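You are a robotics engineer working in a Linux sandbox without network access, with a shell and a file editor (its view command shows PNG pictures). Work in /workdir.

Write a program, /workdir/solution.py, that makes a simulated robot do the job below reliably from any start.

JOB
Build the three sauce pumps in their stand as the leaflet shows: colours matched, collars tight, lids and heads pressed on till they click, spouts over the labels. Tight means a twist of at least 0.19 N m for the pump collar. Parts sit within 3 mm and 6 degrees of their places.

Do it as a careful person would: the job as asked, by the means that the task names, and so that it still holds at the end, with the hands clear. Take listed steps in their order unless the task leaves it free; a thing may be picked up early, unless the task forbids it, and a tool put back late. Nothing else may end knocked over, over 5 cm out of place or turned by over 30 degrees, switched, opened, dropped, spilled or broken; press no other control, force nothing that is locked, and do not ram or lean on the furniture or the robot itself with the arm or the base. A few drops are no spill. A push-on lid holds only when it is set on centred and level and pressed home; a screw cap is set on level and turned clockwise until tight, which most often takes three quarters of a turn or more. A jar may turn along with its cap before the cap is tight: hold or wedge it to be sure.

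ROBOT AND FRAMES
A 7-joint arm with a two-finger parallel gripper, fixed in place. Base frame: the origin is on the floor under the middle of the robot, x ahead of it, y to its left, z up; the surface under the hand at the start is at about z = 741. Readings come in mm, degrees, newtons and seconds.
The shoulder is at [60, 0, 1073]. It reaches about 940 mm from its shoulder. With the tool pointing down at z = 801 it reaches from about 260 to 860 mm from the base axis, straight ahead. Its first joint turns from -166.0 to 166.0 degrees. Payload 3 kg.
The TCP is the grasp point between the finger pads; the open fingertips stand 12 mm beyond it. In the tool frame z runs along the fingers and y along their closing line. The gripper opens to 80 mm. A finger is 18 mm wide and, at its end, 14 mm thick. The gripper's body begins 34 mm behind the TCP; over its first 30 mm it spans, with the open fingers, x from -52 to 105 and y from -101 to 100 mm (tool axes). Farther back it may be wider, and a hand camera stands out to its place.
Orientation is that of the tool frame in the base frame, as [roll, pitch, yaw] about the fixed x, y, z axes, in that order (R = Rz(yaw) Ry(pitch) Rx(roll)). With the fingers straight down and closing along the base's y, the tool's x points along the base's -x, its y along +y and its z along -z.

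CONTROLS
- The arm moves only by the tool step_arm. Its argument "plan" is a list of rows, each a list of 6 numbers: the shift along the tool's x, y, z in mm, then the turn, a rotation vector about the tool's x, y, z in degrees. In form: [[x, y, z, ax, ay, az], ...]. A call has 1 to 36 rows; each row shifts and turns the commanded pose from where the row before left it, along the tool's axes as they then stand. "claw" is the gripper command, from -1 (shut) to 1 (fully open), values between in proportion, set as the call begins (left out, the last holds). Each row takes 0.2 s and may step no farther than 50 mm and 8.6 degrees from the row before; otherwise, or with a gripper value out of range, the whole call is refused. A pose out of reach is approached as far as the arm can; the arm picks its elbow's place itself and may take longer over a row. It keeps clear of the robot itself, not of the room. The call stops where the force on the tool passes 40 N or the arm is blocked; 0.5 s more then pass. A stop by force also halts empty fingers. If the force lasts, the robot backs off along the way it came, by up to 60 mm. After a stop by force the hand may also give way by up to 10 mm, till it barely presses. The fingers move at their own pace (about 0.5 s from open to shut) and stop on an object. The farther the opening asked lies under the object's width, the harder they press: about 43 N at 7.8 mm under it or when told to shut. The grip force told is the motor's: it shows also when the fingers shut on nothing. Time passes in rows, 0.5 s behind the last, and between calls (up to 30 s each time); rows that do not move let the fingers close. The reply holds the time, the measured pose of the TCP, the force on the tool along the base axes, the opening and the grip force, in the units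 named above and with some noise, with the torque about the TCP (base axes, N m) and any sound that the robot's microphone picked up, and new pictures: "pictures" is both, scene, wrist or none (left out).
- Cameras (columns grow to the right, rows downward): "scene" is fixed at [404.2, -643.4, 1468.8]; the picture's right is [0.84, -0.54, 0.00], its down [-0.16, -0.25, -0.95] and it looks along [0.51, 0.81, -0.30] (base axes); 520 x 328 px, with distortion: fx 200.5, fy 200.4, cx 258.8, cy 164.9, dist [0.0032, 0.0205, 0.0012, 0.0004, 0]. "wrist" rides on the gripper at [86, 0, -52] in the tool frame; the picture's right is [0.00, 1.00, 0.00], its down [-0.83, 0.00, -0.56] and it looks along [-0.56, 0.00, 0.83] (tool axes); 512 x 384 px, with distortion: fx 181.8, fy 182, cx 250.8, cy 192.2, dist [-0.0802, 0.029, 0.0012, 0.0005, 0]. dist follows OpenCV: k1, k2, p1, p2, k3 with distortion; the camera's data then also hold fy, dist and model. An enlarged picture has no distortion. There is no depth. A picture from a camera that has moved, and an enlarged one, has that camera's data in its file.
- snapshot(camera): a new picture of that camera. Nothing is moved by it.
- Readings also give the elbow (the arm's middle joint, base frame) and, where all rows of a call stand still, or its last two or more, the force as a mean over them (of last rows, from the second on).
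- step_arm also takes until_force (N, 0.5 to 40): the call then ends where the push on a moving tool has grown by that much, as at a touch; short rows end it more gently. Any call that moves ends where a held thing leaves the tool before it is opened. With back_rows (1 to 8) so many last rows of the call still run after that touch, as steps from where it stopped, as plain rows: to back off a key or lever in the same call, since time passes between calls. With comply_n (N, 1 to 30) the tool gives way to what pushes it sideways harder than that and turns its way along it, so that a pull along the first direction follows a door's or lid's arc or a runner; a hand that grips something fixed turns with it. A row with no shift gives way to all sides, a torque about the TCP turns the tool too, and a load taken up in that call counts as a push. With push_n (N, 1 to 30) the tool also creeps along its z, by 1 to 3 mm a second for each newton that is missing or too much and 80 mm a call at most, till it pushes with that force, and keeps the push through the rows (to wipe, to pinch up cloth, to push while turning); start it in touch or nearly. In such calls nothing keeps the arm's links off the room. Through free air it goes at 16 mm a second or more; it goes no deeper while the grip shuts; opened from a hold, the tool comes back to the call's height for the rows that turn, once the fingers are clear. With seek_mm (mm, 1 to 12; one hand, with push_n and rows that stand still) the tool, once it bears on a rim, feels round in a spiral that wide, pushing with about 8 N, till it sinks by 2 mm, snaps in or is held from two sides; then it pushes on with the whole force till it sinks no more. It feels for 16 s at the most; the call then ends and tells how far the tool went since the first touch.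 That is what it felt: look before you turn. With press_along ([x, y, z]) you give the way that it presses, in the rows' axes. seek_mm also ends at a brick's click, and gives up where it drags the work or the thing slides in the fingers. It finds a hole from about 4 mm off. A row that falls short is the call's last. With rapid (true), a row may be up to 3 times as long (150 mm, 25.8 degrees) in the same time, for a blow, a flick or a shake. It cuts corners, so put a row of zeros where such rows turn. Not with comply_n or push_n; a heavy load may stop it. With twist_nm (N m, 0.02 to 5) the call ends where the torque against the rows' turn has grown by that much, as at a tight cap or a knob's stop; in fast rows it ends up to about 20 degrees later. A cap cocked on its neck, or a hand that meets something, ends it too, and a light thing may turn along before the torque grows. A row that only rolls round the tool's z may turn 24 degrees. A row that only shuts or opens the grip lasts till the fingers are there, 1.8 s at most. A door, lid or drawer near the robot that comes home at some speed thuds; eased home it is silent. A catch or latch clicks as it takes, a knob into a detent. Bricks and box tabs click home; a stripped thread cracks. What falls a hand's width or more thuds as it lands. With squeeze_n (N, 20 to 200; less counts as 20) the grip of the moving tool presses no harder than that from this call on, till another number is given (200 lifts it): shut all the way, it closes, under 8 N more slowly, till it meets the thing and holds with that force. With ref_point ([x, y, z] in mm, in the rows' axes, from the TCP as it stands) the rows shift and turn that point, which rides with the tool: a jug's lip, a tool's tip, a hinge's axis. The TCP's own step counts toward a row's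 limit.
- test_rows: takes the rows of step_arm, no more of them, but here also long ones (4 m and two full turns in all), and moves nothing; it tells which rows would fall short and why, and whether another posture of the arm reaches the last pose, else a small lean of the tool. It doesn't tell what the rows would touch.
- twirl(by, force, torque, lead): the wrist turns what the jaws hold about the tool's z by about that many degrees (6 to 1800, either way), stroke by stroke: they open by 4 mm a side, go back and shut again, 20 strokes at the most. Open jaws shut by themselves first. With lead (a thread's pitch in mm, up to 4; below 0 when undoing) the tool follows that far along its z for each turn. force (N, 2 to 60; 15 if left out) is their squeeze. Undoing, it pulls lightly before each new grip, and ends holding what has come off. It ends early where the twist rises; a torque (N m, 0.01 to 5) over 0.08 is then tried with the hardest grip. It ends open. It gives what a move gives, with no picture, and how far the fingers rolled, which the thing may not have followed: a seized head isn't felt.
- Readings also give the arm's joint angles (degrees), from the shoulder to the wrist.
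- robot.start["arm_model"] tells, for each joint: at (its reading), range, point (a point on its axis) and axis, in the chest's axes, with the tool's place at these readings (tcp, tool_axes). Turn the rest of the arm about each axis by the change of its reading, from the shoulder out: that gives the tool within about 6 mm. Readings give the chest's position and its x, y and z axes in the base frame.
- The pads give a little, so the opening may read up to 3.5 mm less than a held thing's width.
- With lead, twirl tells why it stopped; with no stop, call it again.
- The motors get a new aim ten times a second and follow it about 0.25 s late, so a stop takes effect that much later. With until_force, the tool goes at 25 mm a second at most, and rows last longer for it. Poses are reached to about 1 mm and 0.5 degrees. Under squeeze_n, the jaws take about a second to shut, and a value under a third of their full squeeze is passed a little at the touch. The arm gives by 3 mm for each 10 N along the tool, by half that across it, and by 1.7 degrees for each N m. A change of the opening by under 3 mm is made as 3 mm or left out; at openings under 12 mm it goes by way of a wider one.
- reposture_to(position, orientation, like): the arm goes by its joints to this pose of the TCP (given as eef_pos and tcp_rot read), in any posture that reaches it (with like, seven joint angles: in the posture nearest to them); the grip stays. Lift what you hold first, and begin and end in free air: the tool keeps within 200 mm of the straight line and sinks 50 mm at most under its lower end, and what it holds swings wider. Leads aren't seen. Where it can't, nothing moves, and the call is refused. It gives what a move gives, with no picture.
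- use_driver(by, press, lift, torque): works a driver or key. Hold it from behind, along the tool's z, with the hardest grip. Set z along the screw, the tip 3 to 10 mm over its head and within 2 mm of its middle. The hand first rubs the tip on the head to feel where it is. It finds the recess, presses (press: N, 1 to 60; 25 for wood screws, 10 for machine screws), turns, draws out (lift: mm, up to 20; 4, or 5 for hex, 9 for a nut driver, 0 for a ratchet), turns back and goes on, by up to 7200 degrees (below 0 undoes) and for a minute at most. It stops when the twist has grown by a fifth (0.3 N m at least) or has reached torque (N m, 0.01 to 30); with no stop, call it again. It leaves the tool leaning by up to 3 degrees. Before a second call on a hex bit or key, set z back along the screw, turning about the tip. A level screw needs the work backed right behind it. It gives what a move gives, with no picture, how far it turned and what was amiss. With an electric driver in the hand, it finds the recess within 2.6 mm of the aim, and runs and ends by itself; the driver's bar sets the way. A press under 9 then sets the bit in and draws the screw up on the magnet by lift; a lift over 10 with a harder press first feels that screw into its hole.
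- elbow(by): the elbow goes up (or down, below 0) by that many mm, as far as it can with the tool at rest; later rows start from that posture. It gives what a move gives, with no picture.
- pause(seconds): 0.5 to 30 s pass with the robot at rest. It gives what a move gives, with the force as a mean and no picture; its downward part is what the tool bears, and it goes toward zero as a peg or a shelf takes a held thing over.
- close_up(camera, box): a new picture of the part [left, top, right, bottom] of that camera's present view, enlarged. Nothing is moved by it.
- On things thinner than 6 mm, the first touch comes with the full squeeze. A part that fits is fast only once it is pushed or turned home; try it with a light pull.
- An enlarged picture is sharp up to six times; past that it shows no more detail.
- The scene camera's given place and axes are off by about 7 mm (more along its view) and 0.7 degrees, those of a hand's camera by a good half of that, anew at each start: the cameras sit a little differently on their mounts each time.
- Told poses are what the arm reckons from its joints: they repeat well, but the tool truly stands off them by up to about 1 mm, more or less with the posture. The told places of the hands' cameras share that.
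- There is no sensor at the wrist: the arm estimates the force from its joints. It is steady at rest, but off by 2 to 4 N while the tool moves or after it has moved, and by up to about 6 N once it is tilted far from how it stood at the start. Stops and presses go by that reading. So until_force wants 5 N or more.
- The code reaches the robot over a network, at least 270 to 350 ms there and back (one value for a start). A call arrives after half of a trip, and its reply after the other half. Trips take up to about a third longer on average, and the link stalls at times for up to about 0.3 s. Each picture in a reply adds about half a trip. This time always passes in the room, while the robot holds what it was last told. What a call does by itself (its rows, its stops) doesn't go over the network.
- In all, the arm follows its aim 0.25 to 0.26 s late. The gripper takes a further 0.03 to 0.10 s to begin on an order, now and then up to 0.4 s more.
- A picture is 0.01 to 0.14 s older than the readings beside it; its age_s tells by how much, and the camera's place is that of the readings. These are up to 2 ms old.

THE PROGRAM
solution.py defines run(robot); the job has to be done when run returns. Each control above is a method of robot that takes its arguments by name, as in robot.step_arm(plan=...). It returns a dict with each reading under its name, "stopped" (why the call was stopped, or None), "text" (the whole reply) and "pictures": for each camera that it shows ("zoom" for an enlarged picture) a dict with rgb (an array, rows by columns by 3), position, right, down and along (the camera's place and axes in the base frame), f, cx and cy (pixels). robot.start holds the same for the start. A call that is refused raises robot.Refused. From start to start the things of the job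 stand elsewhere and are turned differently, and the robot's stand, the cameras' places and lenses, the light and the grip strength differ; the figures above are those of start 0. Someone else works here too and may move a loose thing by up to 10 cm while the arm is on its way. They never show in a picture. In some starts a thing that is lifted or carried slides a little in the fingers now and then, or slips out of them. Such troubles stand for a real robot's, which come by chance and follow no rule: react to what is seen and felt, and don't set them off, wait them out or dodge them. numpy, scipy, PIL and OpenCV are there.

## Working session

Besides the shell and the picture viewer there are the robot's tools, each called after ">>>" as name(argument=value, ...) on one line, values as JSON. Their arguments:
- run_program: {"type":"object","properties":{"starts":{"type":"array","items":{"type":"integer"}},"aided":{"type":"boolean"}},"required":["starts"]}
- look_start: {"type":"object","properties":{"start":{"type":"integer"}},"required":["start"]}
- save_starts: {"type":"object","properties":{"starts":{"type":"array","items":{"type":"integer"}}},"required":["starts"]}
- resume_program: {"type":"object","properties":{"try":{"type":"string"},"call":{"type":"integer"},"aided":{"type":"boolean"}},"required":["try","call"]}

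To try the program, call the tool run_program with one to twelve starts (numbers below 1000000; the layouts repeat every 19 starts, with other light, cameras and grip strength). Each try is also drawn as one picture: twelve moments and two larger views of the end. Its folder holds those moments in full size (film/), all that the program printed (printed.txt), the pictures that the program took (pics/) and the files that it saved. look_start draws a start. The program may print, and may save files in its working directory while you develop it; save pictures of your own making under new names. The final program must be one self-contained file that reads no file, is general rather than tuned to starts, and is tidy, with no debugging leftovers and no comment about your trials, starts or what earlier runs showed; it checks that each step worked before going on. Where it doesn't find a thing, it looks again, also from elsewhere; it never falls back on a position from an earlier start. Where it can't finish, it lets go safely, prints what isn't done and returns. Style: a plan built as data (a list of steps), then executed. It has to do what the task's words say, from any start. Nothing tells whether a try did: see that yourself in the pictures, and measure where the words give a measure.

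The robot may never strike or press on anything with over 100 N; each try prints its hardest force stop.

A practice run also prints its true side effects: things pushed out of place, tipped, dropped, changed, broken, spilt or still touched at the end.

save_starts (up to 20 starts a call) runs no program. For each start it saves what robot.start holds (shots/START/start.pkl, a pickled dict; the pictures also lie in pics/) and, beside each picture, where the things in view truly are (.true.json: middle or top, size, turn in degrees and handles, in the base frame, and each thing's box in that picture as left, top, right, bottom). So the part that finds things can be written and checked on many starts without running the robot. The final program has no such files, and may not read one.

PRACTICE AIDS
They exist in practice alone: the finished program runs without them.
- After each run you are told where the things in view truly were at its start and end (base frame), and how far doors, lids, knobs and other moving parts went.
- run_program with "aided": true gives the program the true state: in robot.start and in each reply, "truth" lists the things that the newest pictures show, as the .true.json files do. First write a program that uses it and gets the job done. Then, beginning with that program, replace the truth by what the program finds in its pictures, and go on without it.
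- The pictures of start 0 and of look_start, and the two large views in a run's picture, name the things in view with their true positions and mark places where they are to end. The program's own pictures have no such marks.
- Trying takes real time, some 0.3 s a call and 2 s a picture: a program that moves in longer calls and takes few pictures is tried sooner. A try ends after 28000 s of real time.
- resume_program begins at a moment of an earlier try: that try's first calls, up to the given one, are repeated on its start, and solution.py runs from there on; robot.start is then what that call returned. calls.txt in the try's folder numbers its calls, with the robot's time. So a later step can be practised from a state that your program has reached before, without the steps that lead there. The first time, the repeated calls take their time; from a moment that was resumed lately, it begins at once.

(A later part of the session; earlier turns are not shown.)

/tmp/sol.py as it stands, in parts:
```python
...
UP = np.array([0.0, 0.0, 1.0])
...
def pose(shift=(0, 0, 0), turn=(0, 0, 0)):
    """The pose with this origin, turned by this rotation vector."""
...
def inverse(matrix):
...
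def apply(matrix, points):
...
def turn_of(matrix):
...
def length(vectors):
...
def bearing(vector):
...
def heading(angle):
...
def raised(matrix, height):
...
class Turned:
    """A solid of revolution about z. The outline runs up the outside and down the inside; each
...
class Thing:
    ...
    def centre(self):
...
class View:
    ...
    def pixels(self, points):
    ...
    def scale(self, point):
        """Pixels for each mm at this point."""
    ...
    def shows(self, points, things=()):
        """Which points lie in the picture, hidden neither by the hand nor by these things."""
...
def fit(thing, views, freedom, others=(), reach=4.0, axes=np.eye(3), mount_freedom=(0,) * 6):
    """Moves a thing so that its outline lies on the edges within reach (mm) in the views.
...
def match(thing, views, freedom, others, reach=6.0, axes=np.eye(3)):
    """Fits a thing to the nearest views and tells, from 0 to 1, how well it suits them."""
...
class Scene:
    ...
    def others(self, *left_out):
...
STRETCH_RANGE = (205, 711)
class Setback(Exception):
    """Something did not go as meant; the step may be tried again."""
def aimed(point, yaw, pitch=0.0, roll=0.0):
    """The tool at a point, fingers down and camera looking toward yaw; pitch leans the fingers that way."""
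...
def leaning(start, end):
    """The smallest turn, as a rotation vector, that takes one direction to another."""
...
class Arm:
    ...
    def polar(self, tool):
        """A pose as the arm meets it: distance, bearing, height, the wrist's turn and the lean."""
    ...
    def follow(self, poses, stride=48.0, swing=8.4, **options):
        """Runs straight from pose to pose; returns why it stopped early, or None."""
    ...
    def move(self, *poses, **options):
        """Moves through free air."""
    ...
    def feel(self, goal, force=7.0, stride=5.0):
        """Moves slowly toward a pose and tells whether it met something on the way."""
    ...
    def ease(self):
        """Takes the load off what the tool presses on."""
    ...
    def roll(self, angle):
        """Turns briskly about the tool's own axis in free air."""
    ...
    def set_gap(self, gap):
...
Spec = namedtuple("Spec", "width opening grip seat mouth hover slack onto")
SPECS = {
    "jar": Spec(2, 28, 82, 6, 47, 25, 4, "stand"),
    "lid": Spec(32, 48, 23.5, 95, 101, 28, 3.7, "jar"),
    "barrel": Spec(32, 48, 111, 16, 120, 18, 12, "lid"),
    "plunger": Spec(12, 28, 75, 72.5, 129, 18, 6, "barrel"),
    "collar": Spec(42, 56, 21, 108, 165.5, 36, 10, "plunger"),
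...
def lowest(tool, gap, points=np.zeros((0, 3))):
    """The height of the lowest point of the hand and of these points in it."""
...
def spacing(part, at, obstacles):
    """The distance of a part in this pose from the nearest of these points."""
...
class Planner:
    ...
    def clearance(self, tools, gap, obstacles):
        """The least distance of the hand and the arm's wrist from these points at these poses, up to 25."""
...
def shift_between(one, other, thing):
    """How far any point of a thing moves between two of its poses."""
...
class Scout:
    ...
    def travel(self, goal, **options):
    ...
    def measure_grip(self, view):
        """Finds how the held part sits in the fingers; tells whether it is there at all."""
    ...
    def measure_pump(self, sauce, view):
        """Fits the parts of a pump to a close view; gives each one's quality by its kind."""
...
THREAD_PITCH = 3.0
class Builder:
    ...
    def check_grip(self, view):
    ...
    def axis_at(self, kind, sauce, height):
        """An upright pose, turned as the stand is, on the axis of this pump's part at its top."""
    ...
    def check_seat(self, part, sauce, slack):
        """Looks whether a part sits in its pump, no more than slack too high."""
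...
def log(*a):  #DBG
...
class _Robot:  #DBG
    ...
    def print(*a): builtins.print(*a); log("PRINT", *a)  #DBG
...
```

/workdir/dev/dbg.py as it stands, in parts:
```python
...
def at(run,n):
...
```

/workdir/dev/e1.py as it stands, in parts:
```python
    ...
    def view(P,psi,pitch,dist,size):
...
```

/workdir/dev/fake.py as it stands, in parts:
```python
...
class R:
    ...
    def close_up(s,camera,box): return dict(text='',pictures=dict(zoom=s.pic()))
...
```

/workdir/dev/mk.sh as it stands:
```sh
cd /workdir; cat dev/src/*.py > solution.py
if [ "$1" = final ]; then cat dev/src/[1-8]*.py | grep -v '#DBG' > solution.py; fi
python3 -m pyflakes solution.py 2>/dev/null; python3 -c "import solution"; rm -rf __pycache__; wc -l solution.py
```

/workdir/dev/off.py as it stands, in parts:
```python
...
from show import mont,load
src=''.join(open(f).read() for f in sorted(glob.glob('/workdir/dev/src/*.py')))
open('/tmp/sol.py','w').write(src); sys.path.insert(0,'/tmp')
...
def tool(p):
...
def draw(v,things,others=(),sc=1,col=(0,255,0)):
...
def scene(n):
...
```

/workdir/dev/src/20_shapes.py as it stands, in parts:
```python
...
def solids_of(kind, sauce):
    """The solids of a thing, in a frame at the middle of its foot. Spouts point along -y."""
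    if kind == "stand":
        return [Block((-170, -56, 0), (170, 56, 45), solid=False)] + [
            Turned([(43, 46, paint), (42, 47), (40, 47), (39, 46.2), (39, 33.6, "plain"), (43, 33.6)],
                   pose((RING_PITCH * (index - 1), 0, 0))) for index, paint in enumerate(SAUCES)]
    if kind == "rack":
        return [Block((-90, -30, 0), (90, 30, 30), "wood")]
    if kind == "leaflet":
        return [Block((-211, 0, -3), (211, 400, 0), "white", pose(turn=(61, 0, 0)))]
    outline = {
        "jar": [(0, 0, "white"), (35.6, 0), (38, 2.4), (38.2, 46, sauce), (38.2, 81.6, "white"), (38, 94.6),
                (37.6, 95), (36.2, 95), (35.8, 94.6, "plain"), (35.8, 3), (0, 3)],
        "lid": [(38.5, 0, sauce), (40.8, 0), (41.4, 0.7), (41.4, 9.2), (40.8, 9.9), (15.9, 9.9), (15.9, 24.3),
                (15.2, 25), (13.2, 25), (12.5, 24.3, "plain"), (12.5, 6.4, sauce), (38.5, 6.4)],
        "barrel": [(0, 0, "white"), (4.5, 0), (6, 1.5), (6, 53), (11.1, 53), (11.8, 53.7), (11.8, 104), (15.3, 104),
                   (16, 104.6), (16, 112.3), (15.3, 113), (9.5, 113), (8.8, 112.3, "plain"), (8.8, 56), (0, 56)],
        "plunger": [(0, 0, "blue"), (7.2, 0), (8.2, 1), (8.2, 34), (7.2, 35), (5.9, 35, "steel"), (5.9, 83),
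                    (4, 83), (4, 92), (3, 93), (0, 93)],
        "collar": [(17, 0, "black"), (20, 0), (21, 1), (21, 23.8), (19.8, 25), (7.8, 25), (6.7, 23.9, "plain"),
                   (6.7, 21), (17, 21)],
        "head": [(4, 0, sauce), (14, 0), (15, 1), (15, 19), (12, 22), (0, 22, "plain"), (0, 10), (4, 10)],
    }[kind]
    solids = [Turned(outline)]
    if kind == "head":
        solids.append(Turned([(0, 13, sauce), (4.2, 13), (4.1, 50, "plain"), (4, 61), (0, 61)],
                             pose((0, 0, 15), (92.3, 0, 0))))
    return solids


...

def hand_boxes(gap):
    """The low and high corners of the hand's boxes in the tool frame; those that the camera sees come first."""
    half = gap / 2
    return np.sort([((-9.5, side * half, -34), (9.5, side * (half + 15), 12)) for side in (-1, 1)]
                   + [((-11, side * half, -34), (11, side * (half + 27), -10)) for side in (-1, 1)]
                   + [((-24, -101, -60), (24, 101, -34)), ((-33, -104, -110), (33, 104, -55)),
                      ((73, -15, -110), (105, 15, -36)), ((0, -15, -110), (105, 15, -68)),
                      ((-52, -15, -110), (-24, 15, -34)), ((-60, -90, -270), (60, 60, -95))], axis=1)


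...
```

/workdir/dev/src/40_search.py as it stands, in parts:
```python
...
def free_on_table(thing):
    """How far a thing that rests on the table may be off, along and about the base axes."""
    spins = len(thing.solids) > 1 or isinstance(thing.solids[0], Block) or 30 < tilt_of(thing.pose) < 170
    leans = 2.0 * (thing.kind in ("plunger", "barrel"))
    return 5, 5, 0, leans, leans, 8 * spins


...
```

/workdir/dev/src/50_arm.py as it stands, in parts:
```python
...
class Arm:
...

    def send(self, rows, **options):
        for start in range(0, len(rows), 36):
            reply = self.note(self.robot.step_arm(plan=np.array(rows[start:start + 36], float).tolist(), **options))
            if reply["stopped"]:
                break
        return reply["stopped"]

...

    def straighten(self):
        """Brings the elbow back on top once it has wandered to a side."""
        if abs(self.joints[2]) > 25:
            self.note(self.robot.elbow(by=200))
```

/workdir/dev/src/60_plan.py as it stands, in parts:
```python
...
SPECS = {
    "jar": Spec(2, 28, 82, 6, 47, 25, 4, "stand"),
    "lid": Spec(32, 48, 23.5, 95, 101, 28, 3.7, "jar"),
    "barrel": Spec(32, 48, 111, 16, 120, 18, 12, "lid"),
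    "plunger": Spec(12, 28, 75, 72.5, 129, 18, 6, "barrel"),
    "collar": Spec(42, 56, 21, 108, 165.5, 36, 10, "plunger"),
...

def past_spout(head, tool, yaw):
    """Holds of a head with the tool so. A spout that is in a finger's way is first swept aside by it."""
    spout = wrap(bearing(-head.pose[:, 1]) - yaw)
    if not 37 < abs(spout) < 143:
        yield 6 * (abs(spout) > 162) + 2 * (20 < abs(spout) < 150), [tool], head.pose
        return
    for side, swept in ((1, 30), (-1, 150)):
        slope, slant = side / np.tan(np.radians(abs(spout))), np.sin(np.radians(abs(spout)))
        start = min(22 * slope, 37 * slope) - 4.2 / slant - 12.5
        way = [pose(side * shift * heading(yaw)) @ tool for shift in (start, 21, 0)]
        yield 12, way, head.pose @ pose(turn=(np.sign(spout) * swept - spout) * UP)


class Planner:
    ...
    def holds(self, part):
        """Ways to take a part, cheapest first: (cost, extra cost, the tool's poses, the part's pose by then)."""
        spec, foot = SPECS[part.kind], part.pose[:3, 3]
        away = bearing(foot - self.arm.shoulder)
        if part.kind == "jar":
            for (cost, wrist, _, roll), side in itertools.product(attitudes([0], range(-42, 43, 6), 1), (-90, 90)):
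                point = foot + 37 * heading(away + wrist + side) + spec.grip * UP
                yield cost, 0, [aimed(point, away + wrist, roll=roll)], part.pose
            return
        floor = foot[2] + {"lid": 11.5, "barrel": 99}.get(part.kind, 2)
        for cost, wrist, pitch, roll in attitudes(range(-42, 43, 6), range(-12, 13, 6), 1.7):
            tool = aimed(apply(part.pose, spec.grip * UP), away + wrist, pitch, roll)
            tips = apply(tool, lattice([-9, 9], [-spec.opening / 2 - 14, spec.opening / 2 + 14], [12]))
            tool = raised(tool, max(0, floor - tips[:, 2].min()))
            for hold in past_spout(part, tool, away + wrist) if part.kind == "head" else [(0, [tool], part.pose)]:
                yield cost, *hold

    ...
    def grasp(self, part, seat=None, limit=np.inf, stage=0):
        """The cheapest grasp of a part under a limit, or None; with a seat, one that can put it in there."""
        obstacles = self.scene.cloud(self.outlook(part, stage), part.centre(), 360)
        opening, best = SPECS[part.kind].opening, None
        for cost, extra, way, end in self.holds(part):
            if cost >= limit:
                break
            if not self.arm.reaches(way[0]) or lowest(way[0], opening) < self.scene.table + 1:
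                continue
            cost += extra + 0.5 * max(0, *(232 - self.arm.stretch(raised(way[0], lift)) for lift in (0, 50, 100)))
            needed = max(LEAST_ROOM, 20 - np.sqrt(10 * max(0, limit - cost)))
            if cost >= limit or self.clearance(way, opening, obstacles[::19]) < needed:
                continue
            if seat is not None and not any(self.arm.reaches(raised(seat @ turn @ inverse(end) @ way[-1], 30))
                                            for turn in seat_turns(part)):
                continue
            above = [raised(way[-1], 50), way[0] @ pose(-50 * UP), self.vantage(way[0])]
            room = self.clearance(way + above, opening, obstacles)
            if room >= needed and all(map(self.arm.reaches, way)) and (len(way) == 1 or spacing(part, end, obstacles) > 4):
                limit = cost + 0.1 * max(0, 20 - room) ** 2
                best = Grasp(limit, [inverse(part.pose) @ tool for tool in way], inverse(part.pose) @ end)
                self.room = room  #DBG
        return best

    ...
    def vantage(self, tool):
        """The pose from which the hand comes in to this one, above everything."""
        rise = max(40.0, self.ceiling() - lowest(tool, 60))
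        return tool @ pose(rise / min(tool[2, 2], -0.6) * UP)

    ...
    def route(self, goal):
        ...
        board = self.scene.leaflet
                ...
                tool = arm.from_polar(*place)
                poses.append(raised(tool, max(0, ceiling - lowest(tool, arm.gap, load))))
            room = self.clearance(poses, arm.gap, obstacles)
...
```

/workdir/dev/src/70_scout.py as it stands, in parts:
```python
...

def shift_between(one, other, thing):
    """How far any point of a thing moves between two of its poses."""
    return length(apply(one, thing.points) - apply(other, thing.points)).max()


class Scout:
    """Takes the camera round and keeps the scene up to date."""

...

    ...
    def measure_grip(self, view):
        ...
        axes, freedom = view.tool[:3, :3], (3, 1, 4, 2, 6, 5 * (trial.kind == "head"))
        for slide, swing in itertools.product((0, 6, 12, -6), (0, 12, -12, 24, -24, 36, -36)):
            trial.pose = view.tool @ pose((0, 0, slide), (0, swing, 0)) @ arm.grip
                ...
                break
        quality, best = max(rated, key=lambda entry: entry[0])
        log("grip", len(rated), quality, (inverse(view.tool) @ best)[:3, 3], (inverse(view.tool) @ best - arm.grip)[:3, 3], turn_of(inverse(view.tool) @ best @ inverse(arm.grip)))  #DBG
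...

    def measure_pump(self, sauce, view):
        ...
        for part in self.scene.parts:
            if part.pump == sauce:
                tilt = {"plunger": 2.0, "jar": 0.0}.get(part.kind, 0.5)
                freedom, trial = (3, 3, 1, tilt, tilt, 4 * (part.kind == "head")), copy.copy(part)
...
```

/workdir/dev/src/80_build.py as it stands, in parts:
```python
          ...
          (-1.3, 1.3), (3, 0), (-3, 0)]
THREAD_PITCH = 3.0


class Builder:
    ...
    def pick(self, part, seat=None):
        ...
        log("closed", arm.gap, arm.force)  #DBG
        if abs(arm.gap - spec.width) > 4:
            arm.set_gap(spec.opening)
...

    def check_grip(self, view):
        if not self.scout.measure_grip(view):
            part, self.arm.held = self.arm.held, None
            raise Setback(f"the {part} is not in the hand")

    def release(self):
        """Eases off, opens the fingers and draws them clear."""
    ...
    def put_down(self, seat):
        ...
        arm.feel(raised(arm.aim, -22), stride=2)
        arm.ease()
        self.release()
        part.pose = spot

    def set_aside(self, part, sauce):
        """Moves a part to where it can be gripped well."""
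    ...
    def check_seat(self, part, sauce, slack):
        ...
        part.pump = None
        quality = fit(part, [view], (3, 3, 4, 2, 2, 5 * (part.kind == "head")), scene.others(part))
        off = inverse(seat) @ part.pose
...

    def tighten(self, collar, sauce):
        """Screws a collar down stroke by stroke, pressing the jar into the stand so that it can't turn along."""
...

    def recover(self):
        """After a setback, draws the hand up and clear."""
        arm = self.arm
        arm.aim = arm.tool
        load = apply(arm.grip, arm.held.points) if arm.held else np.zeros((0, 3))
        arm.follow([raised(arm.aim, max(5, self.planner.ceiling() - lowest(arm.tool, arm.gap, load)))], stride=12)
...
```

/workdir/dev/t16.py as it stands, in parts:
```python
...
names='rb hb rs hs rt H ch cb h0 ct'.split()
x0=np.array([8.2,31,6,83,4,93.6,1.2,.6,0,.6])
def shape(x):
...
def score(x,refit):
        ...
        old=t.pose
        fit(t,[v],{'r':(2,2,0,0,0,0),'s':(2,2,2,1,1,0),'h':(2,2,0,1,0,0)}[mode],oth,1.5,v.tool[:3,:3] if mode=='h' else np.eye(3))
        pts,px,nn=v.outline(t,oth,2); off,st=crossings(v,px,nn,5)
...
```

```bash
cd /workdir/dev && cat > t17.py <<'E'
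from dbg import *
run='020_start2'; ims=[]
sh=Turned([(0,0,'blue'),(6,0),(8.15,3.5),(8.15,30.7),(7.7,31.15),(6,31.15,'steel'),(6,82.9),(4,82.9),(4,92.2,'gleam'),(2.6,93.6),(0,93.6)])
for n in (226,250,252,276):
    v,sc=at(run,n); t=sc.held; t.solids=[sh]; t.pose=v.tool@pose((-.7,0,75),(180,0,0))
    fit(t,[v],(0,2,0,1,0,0),(),1.5,v.tool[:3,:3])
    im=draw(v,[t],(),sc=2.6); c=v.pixels(t.centre())[0]*2.6; a=int(np.clip(c-200,0,im.shape[1]-400)); ims.append(im[100:920,a:a+400])
    print(v.lens.mount[:3,3],turn_of(v.lens.mount),v.scale(t.pose[:3,3]))
cv2.imwrite('/workdir/v/a.png',np.hstack(ims)[...,::-1])
E
python3 t17.py
```

```text
[ 4.36  0.5  -8.1 ] [0.34 0.33 0.23] 2.4735590770952376
[ 4.36  0.5  -8.1 ] [0.34 0.33 0.23] 2.486572940556311
[ 4.36  0.5  -8.1 ] [0.34 0.33 0.23] 1.9564962237304717
[ 4.36  0.5  -8.1 ] [0.34 0.33 0.23] 2.474676136489657
```

View /workdir/v/a.png

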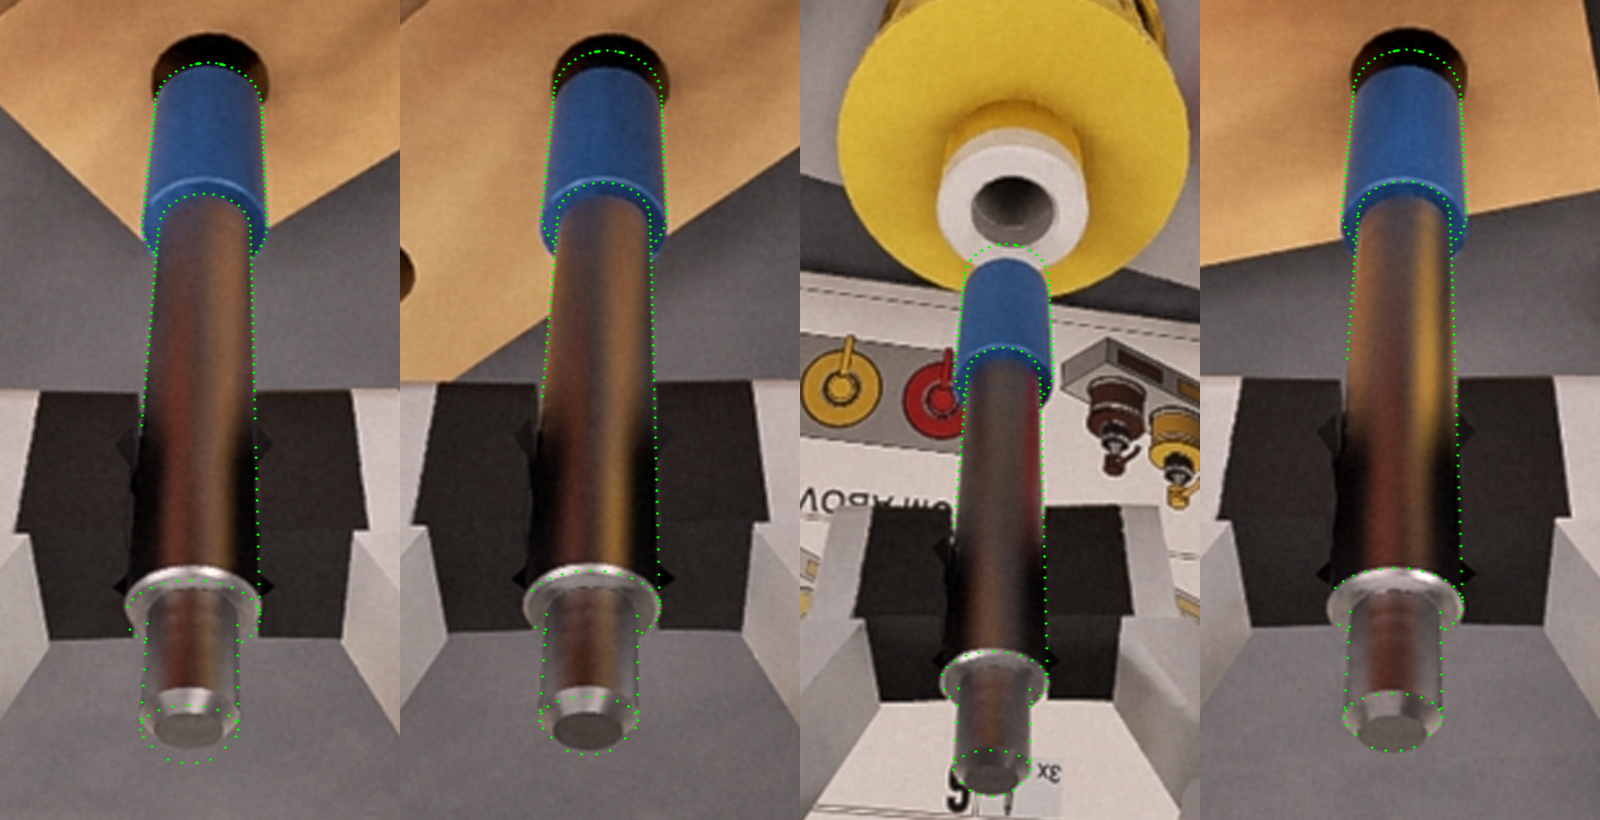

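```bash
cd /workdir/dev && python3 - <<'E'
s=open('t16.py').read()
s=s.replace("t.pose=v.tool@pose((-.7,0,75),(180,0,0))","t.pose=v.tool@pose((-.5,0,0),(0,-2.4,0))@pose((0,0,75),(180,0,0))").replace("'h':(2,2,0,1,0,0)","'h':(2,2,0,1,.5,0)").replace("x0=np.array([8.2,31,6,83,4,93.6,1.2,.6,0,.6])","x0=np.array([8.2,31.1,6,82.9,4,93.6,1.4,1.5,1,.5])")
open('t16.py','w').write(s)
E
python3 t16.py | sed 's/np.float64//g' | tail -16
```

```text
0.9116005281890232 {'rb': (8.38), 'hb': (30.8), 'rs': (6.0), 'hs': (82.9), 'rt': (4.0), 'H': (93.6), 'ch': (1.4), 'cb': (1.05), 'h0': (0.7), 'ct': (0.95)}
r 0.96 [518.89 102.58   5.5 ] [0.18 0.   0.  ] [ 0.   -0.15 -0.  ]
r 0.97 [519.17 102.42   5.53] [-0.02  0.05  0.  ] [ 0.05  0.01 -0.  ]
r 0.98 [480.24 148.49   5.5 ] [0.2  0.08 0.  ] [ 0.08 -0.17 -0.  ]
r 0.96 [480.53 148.     5.52] [-0.07  0.05  0.  ] [ 0.05  0.05 -0.  ]
r 0.94 [441.24 194.2    5.5 ] [0.16 0.1  0.  ] [ 0.09 -0.14  0.  ]
r 0.99 [441.28 194.09   5.52] [0.06 0.05 0.  ] [ 0.04 -0.05  0.  ]
h 0.94 [-3.07  0.18 74.92] [ 0.42  0.01 -1.09] [-0.05 -0.85 -0.  ]
h 0.96 [-3.46 -0.05 74.92] [ 0.18  0.26 -0.64] [-0.01 -0.54  0.  ]
h 0.94 [-5.38 -0.11 74.89] [ 0.02 -0.   -0.05] [-0.   -0.04 -0.  ]
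h 0.92 [-5.66 -0.04 74.9 ] [-0.13 -0.15  0.4 ] [-0.02  0.28 -0.  ]
h 0.93 [-5.62  0.01 74.9 ] [-0.07 -0.1   0.29] [ 0.01  0.23 -0.  ]
h 0.95 [-5.3  -1.17 74.92] [-0.03 -0.01  0.09] [ 0.    0.07 -0.  ]
h 0.95 [-5.74 -0.24 74.93] [-0.1  -0.1   0.27] [-0.01  0.23 -0.  ]
s 0.95 [437.33 615.91  71.66] [-0.03 -0.02  0.01] [-0.01  0.02 -0.  ]
s 0.93 [505.44 524.17  71.76] [0.01 0.02 0.  ] [ 0.01 -0.01 -0.  ]
```

```bash
cd /workdir && cat > dev/ed.py <<'E'
import glob
def sub(old,new,count=1):
    hits=[f for f in sorted(glob.glob('/workdir/dev/src/*.py')) if old in open(f).read()]
    assert len(hits)==1,(len(hits),old[:80]); s=open(hits[0]).read(); assert s.count(old)==count,(s.count(old),old[:80])
    open(hits[0],'w').write(s.replace(old,new))
def between(a,b,new):
    hits=[f for f in sorted(glob.glob('/workdir/dev/src/*.py')) if a in open(f).read()]
    assert len(hits)==1,(len(hits),a); s=open(hits[0]).read(); assert s.count(a)==1; i=s.index(a); j=s.index(b,i+1) if b else len(s)
    open(hits[0],'w').write(s[:i]+new+s[j:])
E
cd dev && python3 - <<'E'
from ed import *
between('''        "plunger": [(0, 0, "blue")''','''        "collar": [(17''','''        "plunger": [(0, 0, "blue"), (6.7, 0), (8.4, 1.7), (8.4, 29.9), (7.5, 30.8), (6, 30.8, "steel"), (6, 82.9),
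                    (4, 82.9), (4, 92.2, "gleam"), (2.6, 93.6), (0, 93.6)],
''')
sub('''    leans = 2.0 * (thing.kind in ("plunger", "barrel"))
    return 5, 5, 0, leans, leans, 8 * spins''','''    return 5, 5, 0, 0, 0, 8 * spins''')
sub('''Spec(12, 28, 75, 72.5, 129''','''Spec(12, 28, 75, 72, 129''')
sub('''"jar": Spec(2, 28''','''"jar": Spec(4, 28''')
sub('''def past_spout(''','''def squared(part, tool, at):
    """The pose that a part standing so takes once the pads have closed on it."""
    grip = inverse(tool) @ at
    grip = pose(turn=leaning(grip[:3, 2], grip[:3, 2] * [1, 0, 1])) @ grip
    grip[1, 3] = np.sign(grip[1, 3]) * 34.6 * (part.kind == "jar")
    return tool @ grip


def past_spout(''')
sub('''                point = foot + 37 * heading(away + wrist + side) + spec.grip * UP
                yield cost, 0, [aimed(point, away + wrist, roll=roll)], part.pose
''','''                tool = aimed(foot + 36 * heading(away + wrist + side) + spec.grip * UP, away + wrist, roll=roll)
                if roll * side <= 0:
                    yield cost, 0, [tool], part.pose
''')
sub('''            if seat is not None and not any(''','''            end = squared(part, way[-1], end)
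            if seat is not None and not any(''')
sub('''(len(way) == 1 or spacing(part, end, obstacles) > 4):''','''(stays or spacing(part, end, obstacles) > 4):''')
sub('''            room = self.clearance(way + above, opening, obstacles)
''','''            room, stays = self.clearance(way + above, opening, obstacles), shift_between(part.pose, end, part) < 6
''')
between('''def shift_between''','''class Scout''','')
sub('''def hand_boxes''','''def shift_between(one, other, thing):
    """How far any point of a thing moves between two of its poses."""
    return length(apply(one, thing.points) - apply(other, thing.points)).max()


def hand_boxes''')
between('''        for slide, swing in itertools.product((0, 6''','''        quality, best = max(rated''','''        slips = itertools.product([4], (0, 6, 12, -6), (0, 12, -12, 24, -24, 36, -36))
        for reach, slide, swing in [(1, 0, 0), *slips]:
            trial.pose = view.tool @ pose((0, 0, slide), (0, swing, 0)) @ arm.grip
            rated.append((match(trial, [view], np.multiply(freedom, reach / 4), (), reach, axes), trial.pose))
            if rated[-1][0] > 0.85:
                break
''')
sub('''        if abs(arm.gap - spec.width) > 4:''','''        if not arm.holds_something() or abs(arm.gap - spec.width) > 4:''')
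sub('''    def straighten(self):''','''    def holds_something(self):
        return self.gap > 1.5

    def straighten(self):''')
between('''    def check_grip''','''    def release''','''    def check_grip(self, view):
        if not self.arm.holds_something() or not self.scout.measure_grip(view):
            raise Setback(f"the {self.arm.held} has slipped")

''')
sub('''        quality = fit(part, [view], (3, 3, 4, 2, 2, 5 * (part.kind == "head")), scene.others(part))''','''        freedom = (3, 3, 4, 0.3, 0.3, 5) if part.kind == "head" else (3, 3, 4, 2, 2, 0)
        quality = fit(part, [view], freedom, scene.others(part))''')
between('''    def tighten''','''    def recover''','''    def turn_collar(self, collar):
        """Grips a collar and turns it one stroke clockwise, pressing down so that the stand holds the jar back;
        gives the twist at the end of the stroke."""
        arm, twists = self.arm, [0.0] * 8
        tool = aimed(collar.pose[:3, 3] + 27 * UP, bearing(-arm.aim[:, 0]))
        if arm.feel(tool):
            raise Setback("a finger met something at the collar")
        arm.set_gap(0)
        try:
            arm.feel(raised(tool, -17.5), 38, 3)
            log("pushed", arm.gap, (arm.tool - tool)[:3, 3], arm.force, arm.torque)  #DBG
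            for _ in range(12):
                stopped = arm.follow([arm.aim @ pose(THREAD_PITCH * 23 / 360 * UP, 23 * UP)], swing=12, twist_nm=0.55)
                twists.append(arm.torque[2])
                if stopped or np.mean(twists[-8:]) > TIGHT:
                    break
            log("turned", stopped, arm.tool[2, 3] - self.scene.table, arm.force, np.array(twists[8:]), np.mean(twists[-8:]), arm.heard, arm.joints[2])  #DBG
            arm.ease()
        finally:
            arm.set_gap(SPECS["collar"].opening)
        return np.mean(twists[-8:])

    def tighten(self, collar, sauce):
        """Screws a collar down stroke by stroke till the twist tells that it is tight."""
        arm, foot = self.arm, collar.pose[:3, 3]
        self.scout.travel(aimed(foot + 66 * UP, bearing(foot - arm.shoulder) + 185), claw=SPECS["collar"].opening / 40 - 1)
        for _ in range(5):
            self.scout.measure_pump(sauce, arm.close_up(apply(collar.pose, collar.points), 30))
            if self.turn_collar(collar) > TIGHT:
                break
            arm.move(raised(arm.aim, 10))
            arm.roll(arm.polar(arm.aim)[3] - 185)
        arm.move(raised(arm.aim, 45), stride=15)
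        collar.pose = self.axis_at("lid", sauce, SPECS["collar"].seat)
        self.check_seat(collar, sauce, 1.5)

''')
sub('''THREAD_PITCH = 3.0
''','''THREAD_PITCH = 3.0
TIGHT = 0.27
''')
sub('''        arm.aim = arm.tool
        load =''','''        arm.ease()
        arm.aim = arm.tool
        if not arm.holds_something():
            arm.held = None
        load =''')
sub('''            if part.pump == sauce:
                tilt =''','''            if part.pump == sauce and view.shows(apply(part.pose, part.points[::9]), self.scene.others(part)).any():
                tilt =''')
E
cd .. && sh dev/mk.sh && for n in 10 15 12; do python3 dev/fake.py $n; grep -E "UNREACH|PRINT" /tmp/log.txt | head -3;  grep -A1 "install.*jar" /tmp/log.txt | grep grasp; done
```

```text
1568 solution.py
The three pumps are built.
2377 632
 191 UNREACH [289.5 18.3 900.6 39.9 -0.0 0.0] 204.48
 191 UNREACH [289.5 18.3 895.7 39.9 -0.0 0.0] 203.71
 191 UNREACH [289.5 18.3 890.9 39.9 -0.0 0.0] 203.05
   1 grasp 37.00 25.00 1 [876.2 57.1 829.9 -79.6 5.4 -29.5]
  19 grasp 0.00 25.00 1 [655.5 56.3 829.9 -3.1 0.0 -0.0]
  37 grasp 12.25 25.00 1 [809.3 42.0 829.9 48.4 -4.0 -4.5]
The three pumps are built.
2458 651
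  12 UNREACH [796.2 48.6 957.1 -17.5 0.0 -0.0] 714.05
 651 PRINT The three pumps are built.
   1 grasp 0.50 25.00 1 [796.2 48.6 823.1 -17.6 0.0 -0.0]
  19 grasp 36.75 25.00 1 [874.2 67.6 823.1 -69.2 10.7 -28.0]
  37 grasp 1.15 17.45 1 [743.4 76.0 823.1 -22.6 0.0 -0.0]
The three pumps are built.
2343 632
 594 UNREACH [785.7 46.5 956.8 138.9 -4.5 4.0] 718.88
 594 UNREACH [785.7 46.5 956.8 138.9 -4.5 4.0] 718.88
 597 UNREACH [785.4 46.5 951.9 138.9 -4.5 4.0] 717.90
   1 grasp 0.00 25.00 1 [789.4 55.9 831.3 2.6 0.0 -0.0]
  19 grasp 0.00 23.57 1 [650.6 81.6 831.3 3.2 0.0 -0.0]
  37 grasp 0.00 21.33 1 [631.0 68.7 831.3 3.3 0.0 -0.0]
```

```bash
cd /workdir/dev && python3 - <<'E'
from ed import *
sub('''    def send(self, rows''','''    def within_reach(self, tool):
        """This pose, shifted toward the base or away from it as far as the arm needs."""
        outward = heading(bearing(tool[:3, 3] - self.shoulder))
        for _ in range(4):
            stretch = self.stretch(tool)
            tool = pose(outward * (np.clip(stretch, STRETCH_RANGE[0] + 5, STRETCH_RANGE[1] - 2) - stretch)) @ tool
        return tool

    def send(self, rows''')
sub('''        return tool @ pose(rise / min(tool[2, 2], -0.6) * UP)''','''        return self.arm.within_reach(tool @ pose(rise / min(tool[2, 2], -0.6) * UP))''')
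sub('''poses.append(raised(tool, max(0, ceiling - lowest(tool, arm.gap, load))))''','''poses.append(arm.within_reach(raised(tool, max(0, ceiling - lowest(tool, arm.gap, load)))))''')
E
cd .. && sh dev/mk.sh && for n in 10 15 12; do python3 dev/fake.py $n; grep -E "UNREACH" /tmp/log.txt | head -3; done
cat > dev/rep.sh <<'E'
# summary of the setbacks in a run
for d in /workdir/runs/$1_*; do echo "== $(basename $d) $(tail -1 $d/log.txt)"; awk '/STEP/{s=$3" "$4" "$5} /PRINT|doubt|touch at/||(/   >/&&!/snap|force on the tool|elbow/){print "  [" s "]" $0}' $d/log.txt | cut -c1-${2:-170} | head -${3:-12}; done
E
grep "   >" runs/020_start2/log.txt | cut -c6-140 | sort | uniq -c | sort -rn | head
```

```text
1576 solution.py
The three pumps are built.
2377 632
 191 UNREACH [289.5 18.3 900.6 39.9 -0.0 0.0] 204.48
 191 UNREACH [289.5 18.3 895.7 39.9 -0.0 0.0] 203.71
 191 UNREACH [289.5 18.3 890.9 39.9 -0.0 0.0] 203.05
The three pumps are built.
2458 651
The three pumps are built.
2342 632
      3    > step_arm ['heard: snap'] 30.50
      2    > step_arm ['heard: snap'] 28.60
      1    > step_arm ['heard: snap'] 28.80
```

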